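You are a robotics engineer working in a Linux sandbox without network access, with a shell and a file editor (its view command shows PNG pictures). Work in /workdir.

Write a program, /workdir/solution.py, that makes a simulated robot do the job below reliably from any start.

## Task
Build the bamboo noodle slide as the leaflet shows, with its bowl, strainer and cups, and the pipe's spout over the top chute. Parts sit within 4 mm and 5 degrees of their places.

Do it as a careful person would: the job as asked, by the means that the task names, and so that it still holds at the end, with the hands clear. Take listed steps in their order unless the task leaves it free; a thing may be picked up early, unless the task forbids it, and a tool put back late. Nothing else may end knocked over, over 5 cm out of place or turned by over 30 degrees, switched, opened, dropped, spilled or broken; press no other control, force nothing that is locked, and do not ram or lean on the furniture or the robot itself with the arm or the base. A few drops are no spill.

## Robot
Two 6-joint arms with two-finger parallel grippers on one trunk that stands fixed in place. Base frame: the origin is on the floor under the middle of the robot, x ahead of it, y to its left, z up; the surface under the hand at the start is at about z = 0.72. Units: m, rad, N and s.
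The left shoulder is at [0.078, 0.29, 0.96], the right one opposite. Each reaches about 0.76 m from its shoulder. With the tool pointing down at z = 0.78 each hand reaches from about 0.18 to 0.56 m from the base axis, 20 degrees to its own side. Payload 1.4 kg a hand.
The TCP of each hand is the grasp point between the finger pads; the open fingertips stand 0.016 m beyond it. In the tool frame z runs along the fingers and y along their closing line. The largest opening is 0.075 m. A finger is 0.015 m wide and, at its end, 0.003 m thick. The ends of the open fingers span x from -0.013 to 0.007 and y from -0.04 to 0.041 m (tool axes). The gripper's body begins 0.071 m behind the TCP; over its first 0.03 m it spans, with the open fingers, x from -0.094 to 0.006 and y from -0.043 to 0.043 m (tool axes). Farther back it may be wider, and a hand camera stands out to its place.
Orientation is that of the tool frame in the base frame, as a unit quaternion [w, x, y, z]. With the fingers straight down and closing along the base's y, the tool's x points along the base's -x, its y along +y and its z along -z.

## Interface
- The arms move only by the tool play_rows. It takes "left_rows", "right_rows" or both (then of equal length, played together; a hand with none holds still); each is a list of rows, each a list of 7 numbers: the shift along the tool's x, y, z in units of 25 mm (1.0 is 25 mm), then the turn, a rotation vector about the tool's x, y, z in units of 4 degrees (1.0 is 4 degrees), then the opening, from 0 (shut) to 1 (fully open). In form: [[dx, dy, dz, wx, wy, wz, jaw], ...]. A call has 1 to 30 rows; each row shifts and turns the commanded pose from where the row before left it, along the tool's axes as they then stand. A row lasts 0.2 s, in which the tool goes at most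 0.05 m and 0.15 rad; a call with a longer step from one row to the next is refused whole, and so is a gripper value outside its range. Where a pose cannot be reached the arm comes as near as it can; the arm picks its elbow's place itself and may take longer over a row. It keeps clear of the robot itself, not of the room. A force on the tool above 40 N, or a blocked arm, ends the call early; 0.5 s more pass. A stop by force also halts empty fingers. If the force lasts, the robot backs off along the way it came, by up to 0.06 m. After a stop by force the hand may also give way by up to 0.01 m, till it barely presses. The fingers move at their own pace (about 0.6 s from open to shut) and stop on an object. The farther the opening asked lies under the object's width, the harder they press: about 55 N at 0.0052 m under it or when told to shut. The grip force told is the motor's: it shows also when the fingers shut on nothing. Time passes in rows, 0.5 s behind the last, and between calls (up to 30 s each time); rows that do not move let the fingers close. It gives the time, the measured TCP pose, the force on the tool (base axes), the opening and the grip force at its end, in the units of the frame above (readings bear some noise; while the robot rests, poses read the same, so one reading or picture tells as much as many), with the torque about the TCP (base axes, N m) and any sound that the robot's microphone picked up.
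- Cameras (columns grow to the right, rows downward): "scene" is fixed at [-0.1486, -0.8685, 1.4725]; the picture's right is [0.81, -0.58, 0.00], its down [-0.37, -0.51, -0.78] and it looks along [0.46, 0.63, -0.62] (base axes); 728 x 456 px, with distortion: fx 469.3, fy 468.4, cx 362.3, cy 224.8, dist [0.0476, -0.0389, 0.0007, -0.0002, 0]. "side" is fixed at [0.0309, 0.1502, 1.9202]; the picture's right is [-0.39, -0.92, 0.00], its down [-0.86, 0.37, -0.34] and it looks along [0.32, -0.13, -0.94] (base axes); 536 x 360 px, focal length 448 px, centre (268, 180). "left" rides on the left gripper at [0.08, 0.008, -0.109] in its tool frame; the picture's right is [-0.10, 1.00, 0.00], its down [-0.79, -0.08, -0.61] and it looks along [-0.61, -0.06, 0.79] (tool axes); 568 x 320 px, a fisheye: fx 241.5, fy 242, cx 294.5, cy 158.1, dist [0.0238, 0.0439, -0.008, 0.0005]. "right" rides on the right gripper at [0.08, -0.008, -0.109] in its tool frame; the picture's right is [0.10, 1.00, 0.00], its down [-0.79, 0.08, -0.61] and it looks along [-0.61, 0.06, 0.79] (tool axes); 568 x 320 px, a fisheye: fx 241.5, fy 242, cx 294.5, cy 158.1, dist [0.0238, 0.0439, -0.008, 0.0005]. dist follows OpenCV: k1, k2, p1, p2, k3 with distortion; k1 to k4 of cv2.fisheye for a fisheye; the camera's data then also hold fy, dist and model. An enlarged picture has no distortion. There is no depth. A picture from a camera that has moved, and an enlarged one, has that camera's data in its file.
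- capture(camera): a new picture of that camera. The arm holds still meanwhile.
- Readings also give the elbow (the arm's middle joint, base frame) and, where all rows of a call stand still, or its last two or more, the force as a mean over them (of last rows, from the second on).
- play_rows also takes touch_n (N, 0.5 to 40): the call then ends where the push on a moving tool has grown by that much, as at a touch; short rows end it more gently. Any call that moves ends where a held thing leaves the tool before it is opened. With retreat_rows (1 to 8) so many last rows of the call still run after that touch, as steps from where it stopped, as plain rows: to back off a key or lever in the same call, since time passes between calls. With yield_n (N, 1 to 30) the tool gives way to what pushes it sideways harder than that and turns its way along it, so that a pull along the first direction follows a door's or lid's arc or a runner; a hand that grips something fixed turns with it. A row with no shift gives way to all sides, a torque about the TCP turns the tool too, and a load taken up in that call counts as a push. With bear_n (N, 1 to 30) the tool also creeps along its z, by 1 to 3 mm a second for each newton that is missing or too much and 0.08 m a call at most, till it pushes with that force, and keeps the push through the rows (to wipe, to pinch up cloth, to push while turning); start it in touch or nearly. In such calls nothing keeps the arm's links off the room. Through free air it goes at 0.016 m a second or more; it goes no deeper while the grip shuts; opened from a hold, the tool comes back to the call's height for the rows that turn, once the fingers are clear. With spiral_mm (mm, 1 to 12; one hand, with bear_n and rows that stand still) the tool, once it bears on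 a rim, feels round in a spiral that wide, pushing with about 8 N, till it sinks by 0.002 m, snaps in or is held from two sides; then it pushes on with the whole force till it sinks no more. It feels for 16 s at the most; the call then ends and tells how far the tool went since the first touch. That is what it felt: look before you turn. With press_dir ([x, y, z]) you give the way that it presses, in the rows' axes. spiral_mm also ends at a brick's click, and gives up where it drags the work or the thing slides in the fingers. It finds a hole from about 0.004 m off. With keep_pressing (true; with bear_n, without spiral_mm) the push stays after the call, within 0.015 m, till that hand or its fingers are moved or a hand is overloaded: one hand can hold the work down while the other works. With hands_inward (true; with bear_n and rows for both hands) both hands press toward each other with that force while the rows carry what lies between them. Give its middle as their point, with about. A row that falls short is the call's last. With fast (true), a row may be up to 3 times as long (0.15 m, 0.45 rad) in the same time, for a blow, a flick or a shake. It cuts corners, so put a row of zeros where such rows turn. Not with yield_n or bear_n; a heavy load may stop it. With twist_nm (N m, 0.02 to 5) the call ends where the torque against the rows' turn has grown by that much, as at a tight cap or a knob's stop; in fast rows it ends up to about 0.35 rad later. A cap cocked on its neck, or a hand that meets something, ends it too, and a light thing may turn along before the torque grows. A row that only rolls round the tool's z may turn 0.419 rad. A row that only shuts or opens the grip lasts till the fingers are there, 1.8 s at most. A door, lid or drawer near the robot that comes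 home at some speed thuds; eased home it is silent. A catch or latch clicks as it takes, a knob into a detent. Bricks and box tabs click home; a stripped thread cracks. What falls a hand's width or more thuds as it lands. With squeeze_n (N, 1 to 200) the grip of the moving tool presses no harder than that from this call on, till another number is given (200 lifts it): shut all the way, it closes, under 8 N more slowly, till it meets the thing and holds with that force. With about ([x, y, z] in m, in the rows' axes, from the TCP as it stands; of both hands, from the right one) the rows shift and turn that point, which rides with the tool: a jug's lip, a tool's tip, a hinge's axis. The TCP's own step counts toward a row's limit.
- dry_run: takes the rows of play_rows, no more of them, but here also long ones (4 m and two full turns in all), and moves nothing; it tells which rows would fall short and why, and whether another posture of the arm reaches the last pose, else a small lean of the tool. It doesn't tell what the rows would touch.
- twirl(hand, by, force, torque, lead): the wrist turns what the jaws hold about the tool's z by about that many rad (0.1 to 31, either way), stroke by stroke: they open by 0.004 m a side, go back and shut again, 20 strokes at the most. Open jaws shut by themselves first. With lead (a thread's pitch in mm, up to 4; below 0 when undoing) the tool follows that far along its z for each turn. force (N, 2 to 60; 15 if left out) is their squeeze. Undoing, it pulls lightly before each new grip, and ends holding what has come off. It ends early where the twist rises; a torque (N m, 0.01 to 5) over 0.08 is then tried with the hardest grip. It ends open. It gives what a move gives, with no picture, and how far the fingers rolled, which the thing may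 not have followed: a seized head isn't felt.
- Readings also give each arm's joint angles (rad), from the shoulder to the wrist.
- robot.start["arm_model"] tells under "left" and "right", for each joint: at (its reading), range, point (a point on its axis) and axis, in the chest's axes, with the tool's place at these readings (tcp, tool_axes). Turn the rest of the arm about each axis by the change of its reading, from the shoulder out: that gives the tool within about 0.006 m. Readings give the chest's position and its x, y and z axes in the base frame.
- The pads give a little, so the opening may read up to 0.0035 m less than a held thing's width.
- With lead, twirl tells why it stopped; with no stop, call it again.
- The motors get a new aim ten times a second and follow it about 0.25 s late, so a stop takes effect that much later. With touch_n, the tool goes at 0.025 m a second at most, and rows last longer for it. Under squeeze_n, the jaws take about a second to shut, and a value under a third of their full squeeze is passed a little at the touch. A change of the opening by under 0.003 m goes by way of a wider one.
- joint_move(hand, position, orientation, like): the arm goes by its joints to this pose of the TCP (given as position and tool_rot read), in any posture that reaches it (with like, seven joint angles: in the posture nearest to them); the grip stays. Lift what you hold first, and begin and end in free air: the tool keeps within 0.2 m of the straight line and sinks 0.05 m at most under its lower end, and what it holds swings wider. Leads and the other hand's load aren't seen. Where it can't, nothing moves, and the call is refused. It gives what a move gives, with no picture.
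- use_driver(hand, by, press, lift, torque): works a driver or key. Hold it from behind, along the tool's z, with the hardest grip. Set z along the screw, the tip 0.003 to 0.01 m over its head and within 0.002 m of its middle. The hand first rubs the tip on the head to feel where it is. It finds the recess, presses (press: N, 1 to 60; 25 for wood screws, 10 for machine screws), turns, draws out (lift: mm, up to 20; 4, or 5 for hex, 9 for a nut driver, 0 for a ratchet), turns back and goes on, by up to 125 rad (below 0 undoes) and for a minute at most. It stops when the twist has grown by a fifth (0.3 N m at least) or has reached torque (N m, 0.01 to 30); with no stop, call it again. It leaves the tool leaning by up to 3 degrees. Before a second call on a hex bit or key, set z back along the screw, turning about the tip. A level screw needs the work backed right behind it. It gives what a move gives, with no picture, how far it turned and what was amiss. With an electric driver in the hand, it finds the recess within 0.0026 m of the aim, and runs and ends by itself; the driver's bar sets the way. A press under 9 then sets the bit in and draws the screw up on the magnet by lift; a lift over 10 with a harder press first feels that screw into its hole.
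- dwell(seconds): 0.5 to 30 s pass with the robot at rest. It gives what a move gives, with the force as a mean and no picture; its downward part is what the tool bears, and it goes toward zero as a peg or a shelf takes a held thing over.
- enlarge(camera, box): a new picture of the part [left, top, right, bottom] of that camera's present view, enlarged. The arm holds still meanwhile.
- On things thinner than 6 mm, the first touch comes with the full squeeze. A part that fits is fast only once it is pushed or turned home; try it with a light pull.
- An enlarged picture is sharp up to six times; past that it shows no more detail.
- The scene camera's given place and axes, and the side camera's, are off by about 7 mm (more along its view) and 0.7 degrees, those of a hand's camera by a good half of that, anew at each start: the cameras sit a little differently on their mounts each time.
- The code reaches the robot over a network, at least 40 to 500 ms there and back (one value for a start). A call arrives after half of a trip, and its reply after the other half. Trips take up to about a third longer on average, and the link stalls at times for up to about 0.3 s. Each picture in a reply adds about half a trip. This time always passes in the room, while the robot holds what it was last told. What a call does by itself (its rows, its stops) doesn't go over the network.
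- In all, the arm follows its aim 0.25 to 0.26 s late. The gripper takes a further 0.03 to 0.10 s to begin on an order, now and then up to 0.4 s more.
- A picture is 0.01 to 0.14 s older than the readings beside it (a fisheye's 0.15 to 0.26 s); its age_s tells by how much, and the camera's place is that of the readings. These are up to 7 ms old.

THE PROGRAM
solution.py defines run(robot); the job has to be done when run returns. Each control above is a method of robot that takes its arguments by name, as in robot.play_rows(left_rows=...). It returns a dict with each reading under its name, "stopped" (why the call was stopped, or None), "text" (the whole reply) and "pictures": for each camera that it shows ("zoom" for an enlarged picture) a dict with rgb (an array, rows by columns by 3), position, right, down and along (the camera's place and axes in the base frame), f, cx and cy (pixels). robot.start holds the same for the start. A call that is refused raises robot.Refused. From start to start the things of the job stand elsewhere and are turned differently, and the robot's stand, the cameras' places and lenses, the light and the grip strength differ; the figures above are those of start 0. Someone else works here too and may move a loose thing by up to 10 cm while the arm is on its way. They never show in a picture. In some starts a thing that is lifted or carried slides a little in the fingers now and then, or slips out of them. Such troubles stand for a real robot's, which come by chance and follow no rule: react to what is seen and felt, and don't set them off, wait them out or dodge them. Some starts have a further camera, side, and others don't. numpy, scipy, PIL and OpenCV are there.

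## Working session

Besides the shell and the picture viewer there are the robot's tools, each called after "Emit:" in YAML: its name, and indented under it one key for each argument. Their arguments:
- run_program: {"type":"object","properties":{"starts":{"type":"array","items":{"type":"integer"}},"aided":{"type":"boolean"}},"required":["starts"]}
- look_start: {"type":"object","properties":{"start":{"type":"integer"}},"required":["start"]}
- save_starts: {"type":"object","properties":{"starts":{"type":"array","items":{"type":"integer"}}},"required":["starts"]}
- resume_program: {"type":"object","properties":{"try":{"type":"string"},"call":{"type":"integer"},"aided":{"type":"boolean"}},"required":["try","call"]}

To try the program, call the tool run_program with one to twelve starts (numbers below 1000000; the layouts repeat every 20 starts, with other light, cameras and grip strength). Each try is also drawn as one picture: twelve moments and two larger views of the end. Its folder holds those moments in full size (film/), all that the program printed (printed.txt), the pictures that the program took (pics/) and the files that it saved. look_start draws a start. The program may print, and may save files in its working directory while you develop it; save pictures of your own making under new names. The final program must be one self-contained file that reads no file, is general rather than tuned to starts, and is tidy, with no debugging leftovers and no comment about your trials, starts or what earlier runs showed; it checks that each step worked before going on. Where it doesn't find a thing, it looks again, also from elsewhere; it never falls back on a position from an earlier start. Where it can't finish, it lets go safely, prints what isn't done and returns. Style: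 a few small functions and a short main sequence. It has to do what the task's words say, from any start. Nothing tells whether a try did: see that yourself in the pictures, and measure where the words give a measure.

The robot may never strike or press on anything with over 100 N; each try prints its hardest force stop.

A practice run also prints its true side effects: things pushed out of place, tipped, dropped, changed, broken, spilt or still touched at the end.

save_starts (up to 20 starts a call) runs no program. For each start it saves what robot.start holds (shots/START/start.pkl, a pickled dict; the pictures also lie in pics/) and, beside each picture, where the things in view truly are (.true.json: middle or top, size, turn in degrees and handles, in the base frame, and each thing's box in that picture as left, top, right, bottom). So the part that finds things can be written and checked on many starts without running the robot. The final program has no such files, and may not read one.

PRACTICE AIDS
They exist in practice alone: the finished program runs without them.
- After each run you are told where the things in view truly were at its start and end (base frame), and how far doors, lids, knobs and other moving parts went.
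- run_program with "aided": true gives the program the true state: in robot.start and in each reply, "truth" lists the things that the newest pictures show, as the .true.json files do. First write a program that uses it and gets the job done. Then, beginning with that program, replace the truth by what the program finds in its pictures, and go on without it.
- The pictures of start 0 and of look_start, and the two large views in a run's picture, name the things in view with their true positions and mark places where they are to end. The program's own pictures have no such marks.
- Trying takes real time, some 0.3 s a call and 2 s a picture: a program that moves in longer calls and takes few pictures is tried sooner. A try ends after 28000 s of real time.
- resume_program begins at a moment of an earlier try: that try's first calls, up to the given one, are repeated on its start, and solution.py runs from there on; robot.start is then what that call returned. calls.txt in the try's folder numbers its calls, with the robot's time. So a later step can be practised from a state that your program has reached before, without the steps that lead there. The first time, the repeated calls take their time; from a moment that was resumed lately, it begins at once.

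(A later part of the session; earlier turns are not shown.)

```bash
cd /workdir; cat src/p4_view.py src/p5_belief.py src/p6_arm.py
```

```text
# ---------------------------------------------------------------- pictures

TONES = np.array([[1, -1, 0], [0.5, 0.5, -1], [0.2, 0.2, 0.2]], np.float32)
Solid = collections.namedtuple("Solid", "mesh pose")


def tones(rgb):
    """Two hues and a brightness whose differences depend on neither exposure nor colour cast."""
    return np.log(np.asarray(rgb, np.float32) + 12) @ TONES.T


def camera_frame(picture):
    T = shift(*picture["position"])
    T[:3, :3] = Rotation.from_matrix(np.array([picture[k] for k in ("right", "down", "along")]).T).as_matrix()
    return T


def blurred(image, sigma):
    return cv2.GaussianBlur(np.asarray(image, np.float32), (0, 0), sigma)


def sample(image, pixels):
    flat = np.asarray(pixels, np.float32).reshape(len(pixels), -1, 2)
    found = cv2.remap(image, flat, None, cv2.INTER_LINEAR, borderMode=cv2.BORDER_REPLICATE)
    return found.reshape(pixels.shape[:-1] + found.shape[2:])


class View:
    """A picture, the frame of its camera, and the limbs of the robot that may hide things in it."""

    def __init__(self, picture, pose, blockers=()):
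        self.picture, self.pose, self.blockers = picture, pose, list(blockers)
        self.size = np.array(picture["rgb"].shape[1::-1])
        self.focal = np.array([picture["f"], picture.get("fy", picture["f"])])
        self.middle = np.array([picture["cx"], picture["cy"]])
        self.fisheye = picture.get("model") == "fisheye"
        self.rgb = blurred(picture["rgb"], 0.7)

    def pixels(self, P):
        """Pixels of points given in the camera's frame."""
        k = np.asarray(self.picture.get("dist", np.zeros(5)))
        if self.fisheye:
            r = np.maximum(np.hypot(P[..., :1], P[..., 1:2]), 1e-9)
            angle = np.minimum(np.arctan2(r, P[..., 2:]), 1.7)
            p = P[..., :2] / r * angle * np.polyval([*k[3::-1], 1], angle ** 2)
        else:
            p = P[..., :2] / np.maximum(P[..., 2:], 1e-3)
            if np.any(k):
                r2 = np.minimum(p[..., :1] ** 2 + p[..., 1:] ** 2, 1.2)
                p = p * (np.polyval([k[4], k[1], k[0], 1], r2) + 2 * (p @ k[[3, 2]])[..., None]) + r2 * k[[3, 2]]
        return p * self.focal + self.middle

    def project(self, points):
        return self.pixels(apply(inv(self.pose), points))

    def shows(self, pixels, border=3):
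        inside = ((pixels >= border) & (pixels < self.size - 1 - border)).all(-1)
        return inside & (norm((pixels - self.middle) / self.focal, axis=-1) < 1.1) if self.fisheye else inside


class Sketch:
    """What a view should show of some solids, face by face."""

    def __init__(self, view, solids):
        self.view, self.solids = view, [Solid(s.mesh, s.pose) for s in [*solids, *view.blockers]]
        self.frames = [inv(view.pose) @ s.pose for s in self.solids]
        meshes = [s.mesh for s in self.solids]
        quads = np.concatenate([apply(T, m.quads) for T, m in zip(self.frames, meshes)])
        self.normal = np.concatenate([m.normal @ T[:3, :3].T for T, m in zip(self.frames, meshes)])
        light = 0.8 + 0.2 * self.normal @ view.pose[2, :3]
        self.colour = np.vstack([np.concatenate([m.colour for m in meshes]) * light[:, None], GREY])
        self.owner = np.r_[np.repeat(np.arange(len(meshes)), [len(m.quads) for m in meshes]), -1]
        centre, corners = quads.mean(1), view.pixels(quads)
        self.offset = (centre * self.normal).sum(1)
        self.front = self.offset < 0
        shown = np.flatnonzero(self.front & (quads[..., 2] > 0.015).all(1)
                               & (corners.max(1) > 0).all(1) & (corners.min(1) < view.size).all(1))
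        self.flat = np.r_[np.concatenate([m.flat for m in meshes]), True]
        depth = norm(centre, axis=1) + 10 * self.flat[:-1]
        corners = np.round(np.clip(corners, -3e4, 3e4) * 8).astype(np.int32)
        self.faces = np.full(view.size[::-1], -1, np.int32)
        for face in shown[np.argsort(-depth[shown])]:
            cv2.fillConvexPoly(self.faces, corners[face], int(face), 8, 3)

    def face_at(self, pixels):
        u, v = np.moveaxis(np.clip(np.round(pixels), 0, self.view.size - 1).astype(int), -1, 0)
        return self.faces[v, u]

    def clear_to(self, seen, face):
        """Whether these faces leave those points (in the camera's frame) in sight."""
        behind = self.offset[face] - (self.normal[face] * seen).sum(-1)
        return (face < 0) | (behind < 0.0015 + 2.2 * norm(seen, axis=-1) / self.view.focal[0])

    def edges(self, index, most=300):
        """Points on a solid's visible edges, the edges' normals in the picture, and the step in tone across."""
        view, mesh, T = self.view, self.solids[index].mesh, self.frames[index]
        a, b = self.front[self.owner[:-1] == index][mesh.sides].T
        ends = mesh.edges[(a != b) | (a & mesh.marked)]
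        ends = ends[(apply(T, ends)[..., 2] > 0.015).all(1)]
        along = np.diff(view.pixels(apply(T, ends)), axis=1)[:, 0]
        lengths = np.minimum(norm(along, axis=1), 300)
        marks = np.arange(1.5, lengths.sum() - 1, 3)
        k = np.searchsorted(np.cumsum(lengths), marks)
        points = ends[k, 1] + ((np.cumsum(lengths)[k] - marks) / lengths[k])[:, None] * (ends[k, 0] - ends[k, 1])
        seen, normals = apply(T, points), unit(along[k]) @ [[0, 1], [-1, 0]]
        pixels = view.pixels(seen)
        before, on, after = faces = np.array([self.face_at(pixels + d * normals) for d in (-1.6, 0, 1.6)])
        step = tones(self.colour[after]) - tones(self.colour[before])
        good = np.flatnonzero(view.shows(pixels) & ((self.owner[before] == index) | (self.owner[after] == index))
                              & self.clear_to(seen, faces).all(0) & (norm(step, axis=1) > 0.06))
        good = good[np.linspace(0, len(good) - 1, min(most, len(good))).astype(int)]
        return points[good], normals[good], step[good]


def likeness(found, expected):
    """How well steps in tone match the expected ones: 0 to 1."""
    size = norm(expected, axis=-1)
    along = np.maximum((found * expected).sum(-1) / size, 0)
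    return along ** 3 / (((found * found).sum(-1) + 1e-6) * (along + 0.3 * size + 0.02))


def match_edges(view, pixels, normals, steps, reach):
    """The offset of the best matching edge near each point, and how well it matches."""
    stride = max(0.5, reach / 12)
    offsets = np.arange(-np.ceil(reach / stride) - 1, np.ceil(reach / stride) + 2) * stride
    line = pixels[:, None] + offsets[:, None] * normals[:, None]
    ahead, behind = (sample(view.rgb, line + s * max(1.3, stride) * normals[:, None]) for s in (1, -1))
    like = likeness(tones(ahead) - tones(behind), steps[:, None])
    sharp = np.where(like > 0.02, norm(ahead - behind, axis=-1), 0)
    before, here, after = sharp[:, :-2], sharp[:, 1:-1], sharp[:, 2:]
    merit = like[:, 1:-1] * ((here >= before) & (here > after))
    best = np.arange(len(merit)), (merit * np.exp(-(offsets[1:-1] / reach) ** 2)).argmax(1)
    fine = 0.5 * (before - after)[best] / np.minimum((before + after - 2 * here)[best], -1e-9)
    return offsets[1:-1][best[1]] + np.clip(fine, -0.5, 0.5) * stride, merit[best]


class Outline:
    """A solid's edges in one view, to be laid on the picture's by a small change of the solid's frame T."""

    def __init__(self, view, T, spread, points, normals, steps):
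        self.view, self.T, self.spread = view, T, spread
        self.points, self.normals, self.steps = points, normals, steps
        self.per_mm = view.focal[0] / norm(T[:3, 3]) / 1000

    def pixels(self, change, every=1):
        return self.view.pixels(apply(self.T @ frame(change), self.points[::every]))

    def slopes(self, change):
        pixels = self.pixels(change + np.eye(7, 6, -1) * 1e-5)
        return pixels[0], (pixels[1:] - pixels[0]) / 1e-5

    def slide(self):
        """Tries all likely shifts across the picture. Gives the best change, and how far edges may still be off."""
        slopes = self.slopes(np.zeros(6))[1]
        moves = slopes.mean(1)
        scatter = moves.T @ self.spread @ moves + 0.5 * np.eye(2)
        gain = self.spread @ moves @ inv(scatter)
        stride = max(1.3, 0.3 * np.sqrt(np.linalg.eigvalsh(scatter)[1]))
        grid = np.mgrid[-12:13, -12:13].reshape(2, -1).T * stride
        odds = (grid @ inv(scatter) * grid).sum(1)
        changes, every = grid[odds < 13] @ gain.T, len(self.points) // 120 + 1
        image, pixels = tones(blurred(self.view.rgb, 0.5 * stride)), self.pixels(changes, every)
        across = stride * self.normals[::every]
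        like = likeness(sample(image, pixels + across) - sample(image, pixels - across), self.steps[::every])
        slopes = (slopes * self.normals).sum(-1)
        left = (slopes * ((self.spread - gain @ moves.T @ self.spread) @ slopes)).sum(0).mean()
        return changes[(like.mean(1) * (1 - odds[odds < 13] / 90)).argmax()], min(2 * np.sqrt(left) + stride, 24)

    def fit(self):
        """Gives the share of edges found, the frame's change, and the picture's evidence as normal equations."""
        change, reach = self.slide()
        last = max(1.6, 0.8 * self.per_mm)
        for reach in np.geomspace(max(reach, 1.5 * last), last, 5 + int(reach > 3 * last) * 2):
            pixels, slopes = self.slopes(change)
            slopes = (slopes * self.normals).sum(-1)
            offsets, merit = match_edges(self.view, pixels, self.normals, self.steps, reach)
            offsets, trust = offsets + change @ slopes, np.minimum(merit / 0.4, 1) ** 2
            trust = trust * min(1, 40 / (trust.sum() + 1e-9)) / (0.5 + 0.2 * self.per_mm) ** 2
            for _ in range(4):
                weighted = slopes * trust / (1 + (3 * (offsets - change @ slopes) / reach) ** 2)
                H, h = weighted @ slopes.T, weighted @ offsets
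                change = np.linalg.solve(np.eye(6) + self.spread @ H, self.spread @ h)
        found = np.mean(np.minimum(merit / 0.25, 1) * (np.abs(offsets - change @ slopes) < 0.6 * last))
        soften = inv(np.eye(6) + H @ self.model_error())
        return found, change, soften @ H, soften @ h

    def model_error(self):
        """What no number of edge points can beat, since the model is a little off."""
        share, ray = 0.0003 / norm(self.points.std(0)), inv(self.T)[:3, 3]
        return block_diag(0.00015 ** 2 * np.eye(3) + np.outer(ray, ray) * share ** 2, (0.6 * share) ** 2 * np.eye(3))


# ---------------------------------------------------------------- what is known, and how well

def spread_of(across, up, tilt, yaw):
    """Standard deviations of a frame, from mm and degrees."""
    return np.r_[np.array([across, across, up]) / 1000, np.radians([tilt, tilt, yaw])]


class Belief:
    """One Kalman filter over all that is unsure: the arms' errors, the cameras and the things."""

    def __init__(self):
        self.x, self.P = np.zeros(0), np.zeros((0, 0))

    def add(self, spread):
        self.x, self.P = np.r_[self.x, np.zeros(6)], block_diag(self.P, np.diag(np.square(spread)))
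        return slice(len(self.x) - 6, len(self.x))

    def loosen(self, slot, spread, keep=1.0):
        self.x[slot] *= keep
        self.P[slot] *= keep
        self.P[:, slot] *= keep
        self.P[slot, slot] += np.diag(np.square(spread))

    @contextlib.contextmanager
    def supposing(self):
        """What is learnt within is forgotten afterwards."""
        before = self.x.copy(), self.P.copy()
        yield
        self.x, self.P = before

    def between(self, a, b, point=np.zeros(3)):
        """The frame of b, moved to one of its points, as seen from a; and its slopes by the state."""
        states = self.x + np.eye(len(self.x) + 1, len(self.x), -1) * 1e-5
        T = inv(a.at(states)) @ b.at(states) @ shift(*point)
        return T[0], unframe(inv(T[0]) @ T[1:]).T / 1e-5

    def absorb(self, J, H, h):
        gain = self.P @ J.T @ inv(np.eye(6) + H @ J @ self.P @ J.T)
        self.x = self.x + gain @ h
        self.P = self.P - gain @ H @ J @ self.P
        self.P = (self.P + self.P.T) / 2


class Thing:
    """A camera or a part, whose frame is estimated: at rest in the room, or riding on a carrier (an arm's tool or the base)."""

    def __init__(self, belief, kind, pose=None, spread=None, carrier=None):
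        self.belief, self.kind, self.mesh = belief, kind, MESHES.get(kind)
        self.slot, self.lost, self.anchor, self.carrier = belief.add(np.zeros(6)), pose is None, None, None
        if pose is not None:
            self.put(pose, spread, carrier)

    def put(self, pose, spread, carrier=None):
        """The spread is about the tool's point if an arm carries the thing, and else about the thing's own origin."""
        local = inv(carrier.pose) @ pose if carrier else pose
        self.carrier, self.anchor = carrier, np.eye(4) if isinstance(carrier, Arm) else shift(*local[:3, 3])
        self.offset = inv(self.anchor) @ local
        self.belief.loosen(self.slot, spread, keep=0)

    def loosen(self, spread):
        self.belief.loosen(self.slot, spread)

    def at(self, x):
        local = self.anchor @ frame(x[..., self.slot]) @ self.offset
        return self.carrier.at(x) @ local if self.carrier else local

    @property
    def pose(self):
        return self.at(self.belief.x)


# ---------------------------------------------------------------- the arms

ROW_UNITS = np.repeat([0.025, np.radians(4)], 3)
FULL_GAP = 0.075
# The arm's weights, as link, place on it and kg; and those of the parts.
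MASSES = [(1, (0, 0, 0.13), 0.9), (2, (-0.05, 0, 0.12), 0.9), (3, (0, 0, 0.05), 0.45), (4, (0, 0, 0), 0.35), (5, (-0.03, 0, -0.1), 0.9)]
PAYLOADS = collections.defaultdict(lambda: 0.06, bowl=0.12, strainer=0.02)
# A joint gives way by this much for each N m that its motor does not know of.
SOFTNESS = np.array([12.5, 12.5, 12.5, 75, 75, 75]) / 1000
# It moves once its command leads it by the first row, and by the second for each N m that it bears.
FRICTION = np.array([[6.7, 4.9, 1.7, 11.5, 11, 11.1], [0, 2.05, 2.6, 5.6, 15.7, 9.7]]) / 1000
# Its link then trails the reading by about this much, give or take some play.
BACKLASH = np.array([3, 1.5, 0.7, 1, 1.3, 2]) / 1000
PLAY = np.array([1.5, 1.5, 2, 4, 3.5, 6]) / 1000
# A joint sticks unless it moves this far.
RUN_UP = np.array([13, 14, 14, 14, 26, 15]) / 1000


class Setback(Exception):
    """A step did not work out; it may be tried again."""


def row_lengths(hand, path):
    """How much of the longest allowed row each step of a path of joint angles takes."""
    frames = forward(hand, path)
    steps = unframe(inv(frames[:-1]) @ frames[1:])
    return np.maximum(norm(steps[:, :3], axis=1) / 0.05, norm(steps[:, 3:], axis=1) / 0.15)


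def along(path, lengths, marks):
    ends = np.r_[0, np.cumsum(lengths + 1e-9)]
    return np.stack([np.interp(marks, ends, joint) for joint in np.transpose(path)], -1)


def weight_torques(hand, q, masses):
    frames = links(hand, q + np.eye(7, 6, -1) * 1e-4)
    energy = sum(9.81 * mass * frames[link][:, 2] @ (*place, 1) for link, place, mass in masses)
    return (energy[0] - energy[1:]) / 1e-4


class Arm:
    """Moves an arm by where its links truly are, which the filter learns from the pictures."""

    def __init__(self, robot, belief, hand):
        self.robot, self.belief, self.hand = robot, belief, hand
        # The part in the hand, the way of holding it, where it came from, and its first frame in the tool's.
        self.held = self.hold = self.origin = self.taken = None
        self.offsets, self.play = belief.add([0.015, 0.025, 0.025, 0.045, 0.035, 0.035]), belief.add(PLAY)
        self.backlash, self.stand = belief.add(0.2 * BACKLASH + 0.001), belief.add(spread_of(10, 6, 0.6, 0.6))
        self.shoulder, self.opening = shift(0.06, 0.3 * SIDE[hand], 0.96), FULL_GAP
        self.sense, self.flank, self.reading = *np.zeros((2, 6)), np.delete(robot.start[hand + "_joint angles"], 2)
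        self.read(robot.start)
        self.command = inverse(hand, self.told)
        self.mount = inv(self.told) @ camera_frame(robot.start["pictures"][hand])

    def read(self, reply):
        self.gap, self.force = reply[self.hand + "_finger_gap"], np.array(reply[self.hand + "_contact_force"])
        self.told = shift(*reply[self.hand + "_position"])
        self.told[:3, :3] = Rotation.from_quat(np.roll(reply[self.hand + "_tool_rot"], -1)).as_matrix()
        self.moved_to(np.delete(reply[self.hand + "_joint angles"], 2))

    def moved_to(self, reading):
        self.flank, self.reading = np.clip(self.flank + (reading - self.reading) / 0.003, -1, 1), reading

    def seen_from(self, camera):
        """Reads the joints off the place told for the hand's camera, which is finer than their own readings."""
        reading = inverse(self.hand, camera @ inv(self.mount))
        if np.isfinite(reading).all():
            self.moved_to(reading)

    def error(self, x, flank):
        """What a link's true angle has beyond its reading."""
        return x[..., self.offsets] + x[..., self.play] - (BACKLASH + x[..., self.backlash]) * flank

    def joints(self, x=None):
        return self.reading + self.error(self.belief.x if x is None else x, self.flank)

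    def base(self, x=None):
        return self.shoulder @ frame((self.belief.x if x is None else x)[..., self.stand]) @ inv(self.shoulder)

    def at(self, x):
        return self.base(x) @ forward(self.hand, self.joints(x))

    @property
    def pose(self):
        return self.at(self.belief.x)

    @property
    def mesh(self):
        return hand_mesh(round(self.gap * 2000) / 2)

    def limbs(self):
        frames = self.base() @ np.array(links(self.hand, self.joints()))
        return [Solid(mesh, frames[link]) for link, mesh in LIMB_MESHES]

    def solve(self, poses):
        return inverse(self.hand, inv(self.base()) @ poses)

    def slack(self, q):
        """How far true joint angles keep from the joints' ends, and from a stretched elbow."""
        q = q - self.belief.x[self.offsets]
        room = (np.minimum(q - JOINT_LOW, JOINT_HIGH - q) - [0, 0, 0.35, 0, 0.3, 0]) * [1, 1, 0.5, 1, 1, 1]
        return np.nan_to_num(room.min(-1), nan=-1)

    def send(self, commands):
        """Plays commanded joint angles, one set a row, in more rows where a step is too long."""
        path = [self.command]
        for command in np.clip(commands, JOINT_LOW + 0.005, JOINT_HIGH - 0.005):
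            pieces = int(row_lengths(self.hand, [path[-1], command])[0] / 0.93) + 1
            path += list(np.linspace(path[-1], command, pieces + 1)[1:])
        frames = forward(self.hand, path)
        rows = np.c_[unframe(inv(frames[:-1]) @ frames[1:]) / ROW_UNITS, np.full(len(path) - 1, self.opening / FULL_GAP)]
        keep = np.exp(-np.ptp(path, axis=0).max() / 0.3) * 0.95
        self.belief.loosen(self.play, PLAY * np.sqrt(1 - keep ** 2), keep)
        for first in range(0, len(rows), 30):
            reply = self.robot.play_rows(**{self.hand + "_rows": rows[first:first + 30].tolist()})
            self.command = path[min(first + 30, len(rows))]
            self.read(reply)
            trouble = reply["stopped"] or next((key for key in reply if "out of reach" in key), None)
            if trouble:
                self.sense = np.zeros(6)
                self.reset(self.reading)
                raise Setback(f"the {self.hand} arm was stopped: {trouble}")

    def reset(self, command):
        """Tells the arm a command outright: rows only add to it, so it drifts, and after a stop it is unknown."""
        self.command, T = command, forward(self.hand, command)
        quaternion = np.roll(Rotation.from_matrix(T[:3, :3]).as_quat(), 1)
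        with contextlib.suppress(self.robot.Refused):
            self.read(self.robot.joint_move(hand=self.hand, position=T[:3, 3].tolist(), orientation=quaternion.tolist(),
                                            like=np.insert(command, 2, 0).tolist()))

    def lead(self, q, sense, press):
        """How far the commands have to be ahead of joints that move in these senses and press the held part down (N)."""
        own, load = weight_torques(self.hand, q, MASSES), 0
        if self.held:
            held = inv(self.pose) @ self.held.pose
            load = weight_torques(self.hand, q, [(5, apply(held, self.held.mesh.centre).mean(0), PAYLOADS[self.held.kind]),
                                                 (5, held[:3, 3], -press / 9.81)])
        return sense * (FRICTION[0] + FRICTION[1] * np.abs(own)) - SOFTNESS * (0.032 * own + load)

    def follow(self, path, idle=None, press=0.0):
        """Takes the links through these true angles, one set a row. Joints that stay, or end idle, rest on their friction."""
        steps, commands, run = np.diff([self.joints(), *path], axis=0), [], np.zeros(6)
        moving = np.abs(steps).sum(0) > 0.004
        for q, step in zip(path, steps):
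            self.sense = np.clip(self.sense + step / 0.0015, -1, 1) * moving
            run = run * (run * self.sense > 0) + step
            reading = np.where(moving, q - self.error(self.belief.x, self.sense), self.reading)
            commands.append(reading + self.lead(q, self.sense, press))
        if idle is not None:
            self.sense[idle] = 0
            commands.append(reading + self.lead(q, self.sense, press))
        self.send(commands)
        self.flank = np.where(np.abs(run) > 0.012, np.sign(run), self.flank)

    def travel(self, corners, pace=0.8):
        """Goes through some sets of joint angles, starting and ending gently."""
        corners = [self.joints(), *corners]
        path = np.concatenate([np.linspace(a, b, 16) for a, b in zip(corners, corners[1:])])
        lengths = np.maximum(row_lengths(self.hand, path), np.abs(np.diff(path, axis=0)).max(1) / 0.15)
        speeds = np.arange(1, 200)
        speeds = next(v for v in (np.minimum(np.minimum(speeds[:n], speeds[:n][::-1] - 0.6) / 4, 1) * pace for n in speeds)
                      if v.sum() >= lengths.sum())
        self.follow(along(path, lengths, np.r_[np.cumsum(speeds) / speeds.sum(), 1] * lengths.sum()))

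    def reach(self, poses):
        path = self.solve(poses)
        if self.slack(path).min() < min(-0.03, self.slack(self.joints()) - 0.02):
            raise Setback(f"the {self.hand} arm does not reach there")
        return path

    def straight(self, goal, step):
        """Joint angles along the straight way to a pose, in rows no longer than step that end gently."""
        way = unframe(inv(self.pose) @ goal)
        rows = int(max(norm(way[:3]), 0.15 * norm(way[3:])) / step) + 1
        return self.reach(self.pose @ frame(np.r_[np.arange(1, rows), rows - 0.4, rows - 0.1, rows][:, None] / rows * way))

    def glide(self, goal, step=0.006):
        self.follow(self.straight(goal, step))

    def run_up(self, goal, side):
        """Comes to rest at a pose nearby in free air, from that side, with the joints that go on from there about to move."""
        end, start = self.reach(np.array([goal, shift(*0.01 * side) @ goal]))
        way = np.where(start < end - 0.0014, -1, 1) * np.maximum(np.abs(start - end), RUN_UP)
        first = self.straight(self.base() @ forward(self.hand, end + way), 0.012)
        self.follow([*first, *(end + np.outer([0.8, 0.6, 0.42, 0.26, 0.13, 0.04, 0], way))], np.abs(start - end) < 0.0014)

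    def grip(self, opening):
        self.opening = float(np.clip(opening, 0, FULL_GAP))
        self.send([self.command])
```

```bash
cd /workdir; cat src/p7_bench.py src/p8_route.py src/p9_find.py
```

```text
# ---------------------------------------------------------------- looking

KIT = ("base", "chute", "chute", "chute", "strainer", "yellow", "yellow", "blue", "blue", "holder", "leaflet",
       "pipe", "bowl", "red", "red", "cup", "cup")
# Shares of a thing's edges that a view shows: under the first it seems gone, over the second it is found, over the third for sure.
GONE, FOUND, SURE = 0.27, 0.35, 0.6


class Bench:
    """The robot, its cameras and the things before it."""

    def __init__(self, robot):
        self.robot, self.belief, self.dice = robot, Belief(), np.random.default_rng(0)
        self.arms = {hand: Arm(robot, self.belief, hand) for hand in SIDE}
        self.things = [Thing(self.belief, kind) for kind in KIT]
        self.base, self.cameras, self.table, self.safe = self.things[0], {}, None, None
        self.mishaps = collections.Counter()
        self.fixed = [name for name in robot.start["pictures"] if name not in SIDE]
        for name, picture in robot.start["pictures"].items():
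            arm = self.arms.get(name)
            pose = arm.pose @ inv(arm.told) @ camera_frame(picture) if arm else camera_frame(picture)
            self.cameras[name] = Thing(self.belief, name, pose, spread_of(3, 3, 0.4, 0.4) if arm else spread_of(9, 9, 0.6, 0.6), arm)

    def known(self, kind=None):
        return [thing for thing in self.things if not thing.lost and kind in (None, thing.kind)]

    def landmarks(self):
        """The base and the posts in it."""
        return [self.base, *(thing for thing in self.known() if thing.kind in LENGTHS and thing.carrier is self.base)]

    def view(self, name, picture=None):
        """A camera's picture with the robot as it stands now; without a picture, just its field of view."""
        limbs = [solid for arm in self.arms.values() for solid in (Solid(arm.mesh, arm.pose), *arm.limbs())]
        return View(picture or self.robot.start["pictures"][name], self.cameras[name].pose, limbs)

    def picture(self, name, points=None):
        """A new view, enlarged round some points if these are given."""
        picture = None
        if points is not None:
            field = self.view(name)
            pixels = np.clip(field.project(points), 0, field.size)
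            middle, half = (pixels.max(0) + pixels.min(0)) / 2, np.maximum(np.ptp(pixels, axis=0) / 2, field.size / 14)
            box = np.clip([middle - half, middle + half], 0, field.size)
            with contextlib.suppress(self.robot.Refused):
                picture = self.robot.enlarge(camera=name, box=box.ravel().tolist())["pictures"]["zoom"]
        picture = picture or self.robot.capture(camera=name)["pictures"][name]
        if name in self.arms:
            self.arms[name].seen_from(camera_frame(picture))
        return self.view(name, picture)

    def close_ups(self, thing, but=None):
        """New views enlarged on a thing, from the two cameras that show it best."""
        corners = itertools.product((-0.04, 0.04), (-0.04, 0.04), (-0.04, 0.01))
        points = np.concatenate([apply(thing.pose @ shift(*corner), thing.mesh.cloud(0.02)) for corner in corners])
        shown = {name: len(self.sketch(self.view(name), [thing]).edges(0)[0]) for name in self.cameras if name != but}
        names = sorted((name for name in shown if shown[name] > 12), key=lambda name: (name in SIDE, -shown[name]))
        return {name: self.picture(name, points) for name in names[:2]}

    def sketch(self, view, things):
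        return Sketch(view, [*things, *(thing for thing in self.known() if thing not in things)])

    def fit(self, name, sketch, index, thing):
        """The share of a thing's edges that a view shows (NaN if out of sight), and what the filter can learn from them."""
        points, normals, steps = sketch.edges(index)
        if len(points) < 25:
            return np.nan, None
        T, J = self.belief.between(self.cameras[name], thing, points.mean(0))
        share, _, H, h = Outline(sketch.view, T, J @ self.belief.P @ J.T, points - points.mean(0), normals, steps).fit()
        return share, (J, H, h)

    def learn(self, name, view, things):
        """Fits things (or a hand) in a view and learns from those found. Gives the share of edges found for each in sight."""
        sketch, shares = self.sketch(view, things), {}
        for index, thing in enumerate(things):
            share, lesson = self.fit(name, sketch, index, thing)
            if lesson:
                shares[thing] = share
            if share > FOUND:
                self.belief.absorb(*lesson)
        view.pose = self.cameras[name].pose
        return shares

    def study(self, views, things):
        """Learns from several views. Gives each thing's best share."""
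        shares = [self.learn(name, view, things) for name, view in views.items()]
        return {thing: max((found.get(thing, 0) for found in shares), default=0) for thing in things}


# ---------------------------------------------------------------- keeping clear

PARKED = np.array([-0.25, -0.2, 1.4, 1.4, 1.35, -0.7])
ABOVE_ALL = TABLE + 0.26


def balls_of(arm, q, opening, load=None):
    """Centres and radii of balls that fill an arm at these true joint angles, with its load (points in the tool's frame)."""
    frames, base = links(arm.hand, q), arm.base()
    groups = [*LIMB_BALLS, (5, hand_balls(round(opening * 1000)))]
    if load is not None:
        groups.append((5, np.c_[load, np.full(len(load), 0.002)]))
    centres = [apply(base @ frames[link], balls[:, :3]) for link, balls in groups]
    return np.concatenate(centres, -2), np.concatenate([balls[:, 3] for _, balls in groups])


def cloud_of(solids, spacing=0.004):
    return np.concatenate([np.full((1, 3), 9.0), *(apply(solid.pose, solid.mesh.cloud(spacing)) for solid in solids)])


def tree_of(points):
    return cKDTree(points, leafsize=48, balanced_tree=False, compact_nodes=False)


class Room:
    """All that an arm has to keep clear of, when the other arm is parked."""

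    def __init__(self, bench, without=(), floor=TABLE):
        self.bench, self.floor = bench, floor
        self.things = tree_of(cloud_of(thing for thing in bench.known() if thing not in without and not isinstance(thing.carrier, Arm)))
        self.others = {hand: tree_of(balls_of(other, PARKED, FULL_GAP)[0])
                       for hand, other in zip(bench.arms, reversed(bench.arms.values()))}
        self.walls = (0.8, 0.5) if bench.base.lost else bench.base.pose[:2, 3] + (0.36, 0.64)

    def free(self, points):
        """The distance to the nearest thing, to the robot's trunk and to the walls behind and beside the table, up to 8 cm."""
        trunk = np.min([norm(points - np.clip(points, *box), axis=-1) for box in TRUNK], 0) - 0.006
        near = np.minimum(self.things.query(points, distance_upper_bound=0.08)[0], 0.08)
        return np.minimum(np.minimum(near, trunk), (self.walls - points[..., :2]).min(-1))

    def gaps(self, arm, centres, radii):
        """The room round each ball of an arm: to anything, and to the floor that it is to stay over."""
        other = self.others[arm.hand].query(centres, distance_upper_bound=0.15)[0] - 0.06
        floor = np.where(norm(centres - arm.shoulder[:3, 3], axis=-1) > 0.25, self.floor, TABLE)
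        return np.minimum(np.minimum(self.free(centres), other), centres[..., 2] - TABLE) - radii, centres[..., 2] - floor - radii

    def clearance(self, arm, q, opening, load=None):
        return np.stack(self.gaps(arm, *balls_of(arm, q, opening, load)), -1).min(-2)

    def comfort(self, arm, q, opening):
        """The least share that any part of the arm has of the room it should have: the more, the farther from the fingertips."""
        centres, radii = balls_of(arm, q, opening)
        tool = (arm.base() @ forward(arm.hand, q))[..., None, :3, 3]
        return (self.gaps(arm, centres, radii)[0] / np.minimum(0.004 + 0.12 * norm(centres - tool, axis=-1), 0.03)).min(-1)


def retreats(arm, q):
    """Joint angles clear of a place: none, or with the shoulder raised, the tool lifted, or the tool lifted and drawn back."""
    tool, ways = forward(arm.hand, q), [q]
    for height in 0.06, 0.15, 0.27:
        lifted = shift(z=height) @ tool
        ways += [q - 2 * height * np.eye(6)[1], *inverse(arm.hand, np.array([lifted, lifted @ shift(z=-0.07)]))]
    return [way for way in ways if np.isfinite(way).all()]


class Route:
    """A search for a way to some joint angles that leaves an arm and its load a share of the room they should have."""

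    def __init__(self, room, arm, goal, share):
        self.room, self.arm, self.share, self.ends = room, arm, share, np.array([arm.joints(), goal])
        self.load = apply(inv(arm.pose) @ arm.held.pose, arm.held.mesh.cloud(0.012)) if arm.held else None
        self.at_ends, self.slack = self.clearance(self.ends), min(0.04, *arm.slack(self.ends)) - 0.001

    def clearance(self, q):
        return self.room.clearance(self.arm, q, max(self.arm.gap, self.arm.opening), self.load)

    def advance(self, a, b):
        """Gives b if the way there from a is free, and else a point short of where it is not. Less room does near the ends."""
        path = np.linspace(a, b, int(row_lengths(self.arm.hand, np.linspace(a, b, 8)).sum() / 0.3) + 2)
        apart = np.abs(path[:, None] - self.ends).max(-1, keepdims=True)
        need = np.minimum((self.at_ends - 0.004 + 0.04 * apart).min(1), 0.03)
        free = (self.clearance(path) > need - (1 - self.share) * np.abs(need)).all(1) & (self.arm.slack(path) > self.slack)
        return b if free[1:].all() else path[int(0.8 * free[1:].argmin())]

    def branches(self, dice):
        """Pairs of free ways, one from each end: first over the top, then from two trees that grow by chance."""
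        trees = [[[end, self.advance(end, q)] for q in retreats(self.arm, end)] for end in self.ends]
        yield from sorted(itertools.product(*trees), key=lambda pair: sum(norm(b - a) for a, b in pair))
        for _ in range(300):
            for tree, other in trees, trees[::-1]:
                target = tree[dice.integers(len(tree))][-1] + dice.normal(0, dice.uniform(0.1, 0.5), 6)
                for growing in tree, other:
                    way = min(growing, key=lambda way: norm(way[-1] - target))
                    target = self.advance(way[-1], target)
                    growing += [[*way, target]] if norm(target - way[-1]) > 0.02 else []
                yield trees[0][-1], trees[1][-1]

    def corners(self, dice):
        """The corners of a free way, without those that can be cut; None if none is found."""
        for first, second in self.branches(dice):
            if self.advance(first[-1], second[-1]) is second[-1]:
                way, kept = [*first, *second[::-1]], [0]
                while kept[-1] < len(way) - 1:
                    at = kept[-1]
                    kept.append(next((k for k in range(len(way) - 1, at + 1, -1) if self.advance(way[at], way[k]) is way[k]), at + 1))
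                return [way[k] for k in kept[1:]]


def travel(bench, arm, goal, floor=TABLE):
    """Takes an arm to some true joint angles by a way that keeps it and its load clear of everything."""
    room = Room(bench, floor=floor)
    for share in (1, 0.75, 0.5) if np.isfinite(goal).all() else ():
        corners = Route(room, arm, goal, share).corners(bench.dice)
        if corners:
            return arm.travel(corners, share * (0.6 if arm.held else 0.8))
    raise Setback(f"the {arm.hand} arm has no free way")


def park(bench, arm, floor=TABLE):
    if np.abs(arm.joints() - PARKED).max() > 0.15:
        travel(bench, arm, PARKED, floor)


# ---------------------------------------------------------------- finding things

TABLE_SPAN = (0.15, -0.82), (0.84, 0.68)
UPRIGHT = np.eye(4)
# How well a thing is known when it has just been found; one that has fallen may rest on something.
ROUGH, ASKEW = spread_of(4, 1, 0.4, 3), spread_of(4, 3, 3, 3)


def resting_ways(kind):
    """The ways a thing may rest on a level surface, the usual one first."""
    if kind == "cup":
        return [UPRIGHT, shift(-0.025, 0, 0.0211) @ turn(1, np.radians(84.5))]
    if kind == "chute":
        return [UPRIGHT, *(shift(z=0.023) @ turn(0, np.radians([81, -81])) @ inv(CHUTE_AXIS))]
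    if kind in LENGTHS:
        lying = shift(-LENGTHS[kind] / 2000, 0, 0.012) @ turn(1, np.pi / 2)
        return [UPRIGHT, *(lying @ turn(2, np.radians([83, -83] if kind == "pipe" else [0])))]
    return [UPRIGHT]


def lies(pose):
    return pose[..., 2, 2] < 0.7


@functools.cache
def template(kind, way, bearing, elevation):
    """Points on and beside a thing's edges, and their tones against the table's, from one direction."""
    solid = Solid(MESHES[kind], resting_ways(kind)[way])
    middle = apply(solid.pose, solid.mesh.centre).mean(0)
    pose = shift(*middle) @ turn(2, bearing) @ turn(1, -np.pi / 2 - elevation) @ shift(z=-0.7)
    half = int(norm(apply(solid.pose, solid.mesh.centre) - middle, axis=1).max() / 0.0012) + 16
    view = View({"rgb": np.zeros((2 * half, 2 * half, 3)), "f": 560, "cx": half, "cy": half}, pose)
    sketch, dice = Sketch(view, [solid]), np.random.default_rng(0)
    points = apply(solid.pose, dice.choice(sketch.edges(0)[0], 160)) + dice.normal(0, 0.004, (160, 2)) @ pose[:3, :2].T
    return points, sample(tones(blurred(sketch.colour[sketch.faces], 2)), view.project(points)) - tones(GREY)


def table_grid(step, span=TABLE_SPAN):
    (x0, y0), (x1, y1) = span
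    cells = np.mgrid[x0:x1:step, y0:y1:step].reshape(2, -1).T
    return np.c_[cells, np.full(len(cells), TABLE)]


class Scan:
    """A view made ready for searching: its tones against the table's, where neither the robot nor a known thing is."""

    def __init__(self, view, known=(), on_decks=False):
        self.view, sketch = view, Sketch(view, known)
        hidden = (sketch.faces >= 0) & ~(sketch.flat[sketch.faces] & on_decks)
        hidden = cv2.dilate(hidden.astype(np.uint8), np.ones((3, 3)))
        cells = table_grid(0.02, ((0.28, -0.6), (0.7, 0.5)))
        pixels = view.project(cells)
        shown = view.shows(pixels) & (sample(hidden, pixels) == 0)
        shown = shown if shown.sum() > 10 else np.ones(len(cells), bool)
        distance = np.percentile(norm(cells[shown] - view.pose[:3, 3], axis=1), 25)
        image = tones(blurred(view.picture["rgb"], max(0.6, 0.002 * view.focal[0] / distance)))
        table = sample(image, pixels[shown])
        image -= np.median(table[table[:, 2] >= np.median(table[:, 2])], 0)
        usable = view.shows(np.stack(np.indices(hidden.shape)[::-1], -1)) & (hidden == 0)
        self.image = np.dstack([image, usable]).astype(np.float32)

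    def match(self, kind, way, poses, count):
        """How much of the thing would show at each pose, and how alike the picture is there (at most 1)."""
        eye = apply(inv(poses), self.view.pose[None, :3, 3])[:, 0]
        bins = np.round([np.arctan2(eye[:, 1], eye[:, 0]) * 8 / np.pi % 16, np.arcsin(unit(eye)[:, 2]) * 12 / np.pi])
        if kind in ROUND and way == 0:
            poses, bins[0] = poses @ turn(2, np.arctan2(eye[:, 1], eye[:, 0])), 0
        keys, frames = (bins[0] % 16 * 8 + np.clip(bins[1], 1, 6)).astype(int), inv(self.view.pose) @ poses
        near = self.view.shows(self.view.pixels(frames[:, :3, 3]), -20)
        shown, alike = np.zeros((2, len(poses)))
        for key in np.unique(keys[near]):
            points, expected = (a[:count] for a in template(kind, way, key // 8 * np.pi / 8, key % 8 * np.pi / 12))
            batch = np.flatnonzero(near & (keys == key))
            for k in np.array_split(batch, len(batch) // 20000 + 1):
                found = sample(self.image, self.view.pixels(apply(frames[k], points).astype(np.float32)))
                weight, a, b = found[..., 3:], expected + 0 * found[..., :3], found[..., :3]
                for tone in a, b:
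                    tone -= (tone * weight).sum(1, keepdims=True) / (weight.sum(1, keepdims=True) + 1e-6) * [0.4, 0.4, 0.9]
                shown[k] = weight.mean((1, 2))
                alike[k] = 2 * (weight * a * b).sum((1, 2)) / ((weight * (a * a + b * b)).sum((1, 2)) + 1e-6)
        return shown ** 3, alike


def resemblance(scans, kind, way, poses, count=160):
    shown, alike = np.stack([scan.match(kind, way, poses, count) for scan in scans], 1)
    return (shown * alike).sum(0) / (shown.sum(0) + 0.3)


def grounded(bench, poses):
    """Sets frames down on the table, or on the base or the holder where one is under them."""
    poses = poses.copy()
    poses[:, 2, 3] = TABLE
    for thing in bench.known():
        if thing.kind in DECKS:
            length, width, height = np.divide(DECKS[thing.kind], 1000)
            on = (np.abs(apply(inv(thing.pose), poses[:, :3, 3])[:, :2]) < (length / 2, width / 2)).all(1)
            poses[on, 2, 3] += height
    return poses


def table_top(scans):
    """The area in which the views show mostly the table's plain tone, and a margin for what things hide of it."""
    cells = table_grid(0.02)
    found = np.array([sample(scan.image, scan.view.project(cells)) for scan in scans])
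    seen, plain = found[..., 3].sum(0), (found[..., 3] * (norm(found[..., :2], axis=-1) < 0.13)).sum(0)
    area = ((seen > 0.9) & (plain > 0.7 * seen)).reshape(len(np.unique(cells[:, 0])), -1)
    return Delaunay(cells[binary_dilation(binary_opening(area, np.ones((3, 3))), iterations=5).ravel(), :2])


def span_for(bench, kind):
    """The part of the table to search: the base is ahead, the leaflet behind that, and the holder under the longer posts."""
    posts = [post.pose[:2, 3] for post in bench.known("yellow") + bench.known("blue")]
    if kind == "holder" and posts:
        return np.median(posts, 0) + [[-0.07], [0.07]]
    if kind == "leaflet":
        return bench.base.pose[:2, 3] + [(0.14, -0.3), (0.36, 0.3)]
    return ((0.25, -0.45), (0.78, 0.35)) if kind == "base" else TABLE_SPAN


def candidates(bench, scans, kind, way=0):
    """The likeliest places of a thing that rests in this way, as (resemblance, pose)."""
    slim = way == 0 and kind in (*ROUND, "pipe")
    step = 0.006 if slim else 0.014 if kind in ("base", "leaflet") else 0.012 if kind == "cup" else 0.009
    cells = table_grid(step, span_for(bench, kind))
    poses = grounded(bench, shift(*(cells[bench.table.find_simplex(cells[:, :2]) >= 0] if bench.table else cells).T))
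    if slim and kind in LENGTHS and not bench.known("holder"):
        poses = np.r_[poses, shift(z=DECKS["holder"][2] / 1000) @ poses]
    if kind == "leaflet":
        poses = (poses[:, None] @ turn(2, np.radians(np.arange(-115, -64, 5)))).reshape(-1, 4, 4)
    elif not slim:
        middles = poses[:, :3, 3] + [0, 0, 0.04 if (kind, way) == ("chute", 0) else 0.012]
        found = np.array([sample(scan.image, scan.view.project(middles)) for scan in scans])
        coloured = (found[..., 3] * (norm(found[..., :2], axis=-1) > 0.1)).sum(0) > 0.55 * found[..., 3].sum(0)
        poses = (poses[coloured | (kind in ("cup", "holder")), None] @ turn(2, np.arange(40) * np.pi / 20)).reshape(-1, 4, 4)
    for count, keep in (max(16, 600000 // (len(poses) + 5000)), len(poses) // 25 + 200), (120, 300):
        poses = poses[np.argsort(-resemblance(scans, kind, way, poses, count))[:keep]]
    results = []
    while len(poses) and len(results) < 5:
        results.append(polished(bench, scans, kind, way, poses[0], step))
        turned = 0 if slim else norm(poses[:, :3, 0] - poses[0, :3, 0], axis=1)
        poses = poses[norm(poses[:, :3, 3] - poses[0, :3, 3], axis=1) + 0.02 * turned > 0.03]
    return sorted(results, key=lambda result: -result[0])


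def polished(bench, scans, kind, way, pose, step):
    """The best resemblance and pose near a rough one."""
    for size in 0.6, 0.6, 0.35, 0.2:
        poses = pose @ frame(np.r_[[np.zeros(6)], bench.dice.normal(0, size, (60, 6)) * [step, step, 0, 0, 0, 0.12]])
        scores = resemblance(scans, kind, way, poses)
        pose = poses[scores.argmax()]
    return scores.max(), pose @ resting_ways(kind)[way]


def evidence(views, solid, others):
    """The share of a solid's edges that the views show where it is thought to be; NaN if it is in none of them."""
    found, seen, spread = 0, 0, np.diag(spread_of(3, 3, 1, 3) ** 2)
    for view in views:
        if view.shows(view.project(apply(solid.pose, solid.mesh.cloud(0.03)))).any():
            points, normals, steps = Sketch(view, [solid, *others]).edges(0)
            if len(points) >= 14:
                T = inv(view.pose) @ solid.pose @ shift(*points.mean(0))
                found += len(points) * Outline(view, T, spread, points - points.mean(0), normals, steps).fit()[0]
                seen += len(points)
    return found / seen if seen else np.nan


def with_spout_found(bench, views, pose):
    """The pipe's frame, turned to where its spout shows best."""
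    poses = pose @ turn(2, np.arange(30) * np.pi / 15)
    views = [*views, *(bench.picture(name, apply(poses, MESHES["spout"].centre).reshape(-1, 3)) for name in bench.fixed)]
    return poses[np.nan_to_num([evidence(views, Solid(MESHES["spout"], pose), bench.known()) for pose in poses]).argmax()]


def spout_turn(bench, view, pipe, degrees):
    """How far a view shows the spout turned from where it is thought to be, give or take so much; and the weight of that."""
    points, normals, steps = bench.sketch(view, [pipe]).edges(0, 2000)
    top, spread, out = shift(z=0.22), np.diag(spread_of(0.7, 0.7, 0.2, degrees) ** 2), norm(points[:, :2], axis=1) > 0.014
    if out.sum() < 20:
        return 0, 0
    share, change, H, _ = Outline(view, inv(view.pose) @ pipe.pose @ top, spread, points[out] - top[:3, 3], normals[out], steps[out]).fit()
    return change[5], (share > FOUND) * share * (1 / inv(inv(spread) + H)[5, 5] - 1 / spread[5, 5])


def find_spout(bench, pipe):
    """Measures the pipe's turn, which only its spout tells, in the cameras that show that. Gives whether they did."""
    box, views = apply(pipe.pose, list(itertools.product((-0.04, 0.08), (-0.05, 0.05), (0.16, 0.25)))), []
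    for name in bench.cameras:
        if (norm(bench.sketch(bench.view(name), [pipe]).edges(0)[0][:, :2], axis=1) > 0.014).sum() > 3:
            views.append(bench.picture(name, box))
            bench.learn(name, views[-1], [pipe])
    for degrees in 10, 4, 3:
        turns, weights = np.transpose([(0, 1), *(spout_turn(bench, view, pipe, degrees) for view in views)])
        pipe.offset = pipe.offset @ turn(2, np.average(turns, weights=weights))
    return weights.sum() > np.radians(1.5) ** -2


def close_evidence(bench, solid):
    """The best share of a solid's edges that a close-up shows; NaN if no camera shows it."""
    others = [thing for thing in bench.known() if thing is not solid]
    return np.fmax.reduce([np.nan, *(evidence([view], solid, others) for view in bench.close_ups(solid).values())])


def sightings(bench, views, kind):
    """Poses at which the views seem to show such a thing: standing, then fallen; on the table, then on the base or the holder."""
    least = {"leaflet": (0.2, 0.2), "holder": (0.2, FOUND)}.get(kind, (0.33, FOUND))
    for on_decks in False, True:
        scans = [Scan(view, bench.known(), on_decks) for view in views]
        for way in range(len(resting_ways(kind))):
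            for score, pose in candidates(bench, scans, kind, way):
                if score > least[0] and evidence(views, Solid(MESHES[kind], pose), bench.known()) > least[1]:
                    yield pose


def seek(bench, views, thing):
    """Looks for a lost thing. If it has been moved or has fallen, close-ups decide between the places where it seems to be."""
    best, place, first = FOUND, None, thing.anchor is None
    for pose in sightings(bench, views, thing.kind):
        pose = with_spout_found(bench, views, pose) if thing.kind == "pipe" else pose
        share = np.nan if first else close_evidence(bench, Solid(thing.mesh, pose))
        note("sighted", thing, pose[:3, 3], pose[2, 2], share)
        if share > best or (np.isnan(share) and place is None):
            best, place = np.fmax(share, best), pose
        if share > SURE or first:
            break
    if place is not None:
        thing.put(place, ASKEW if lies(place) and not first else ROUGH)
        thing.lost = False
```

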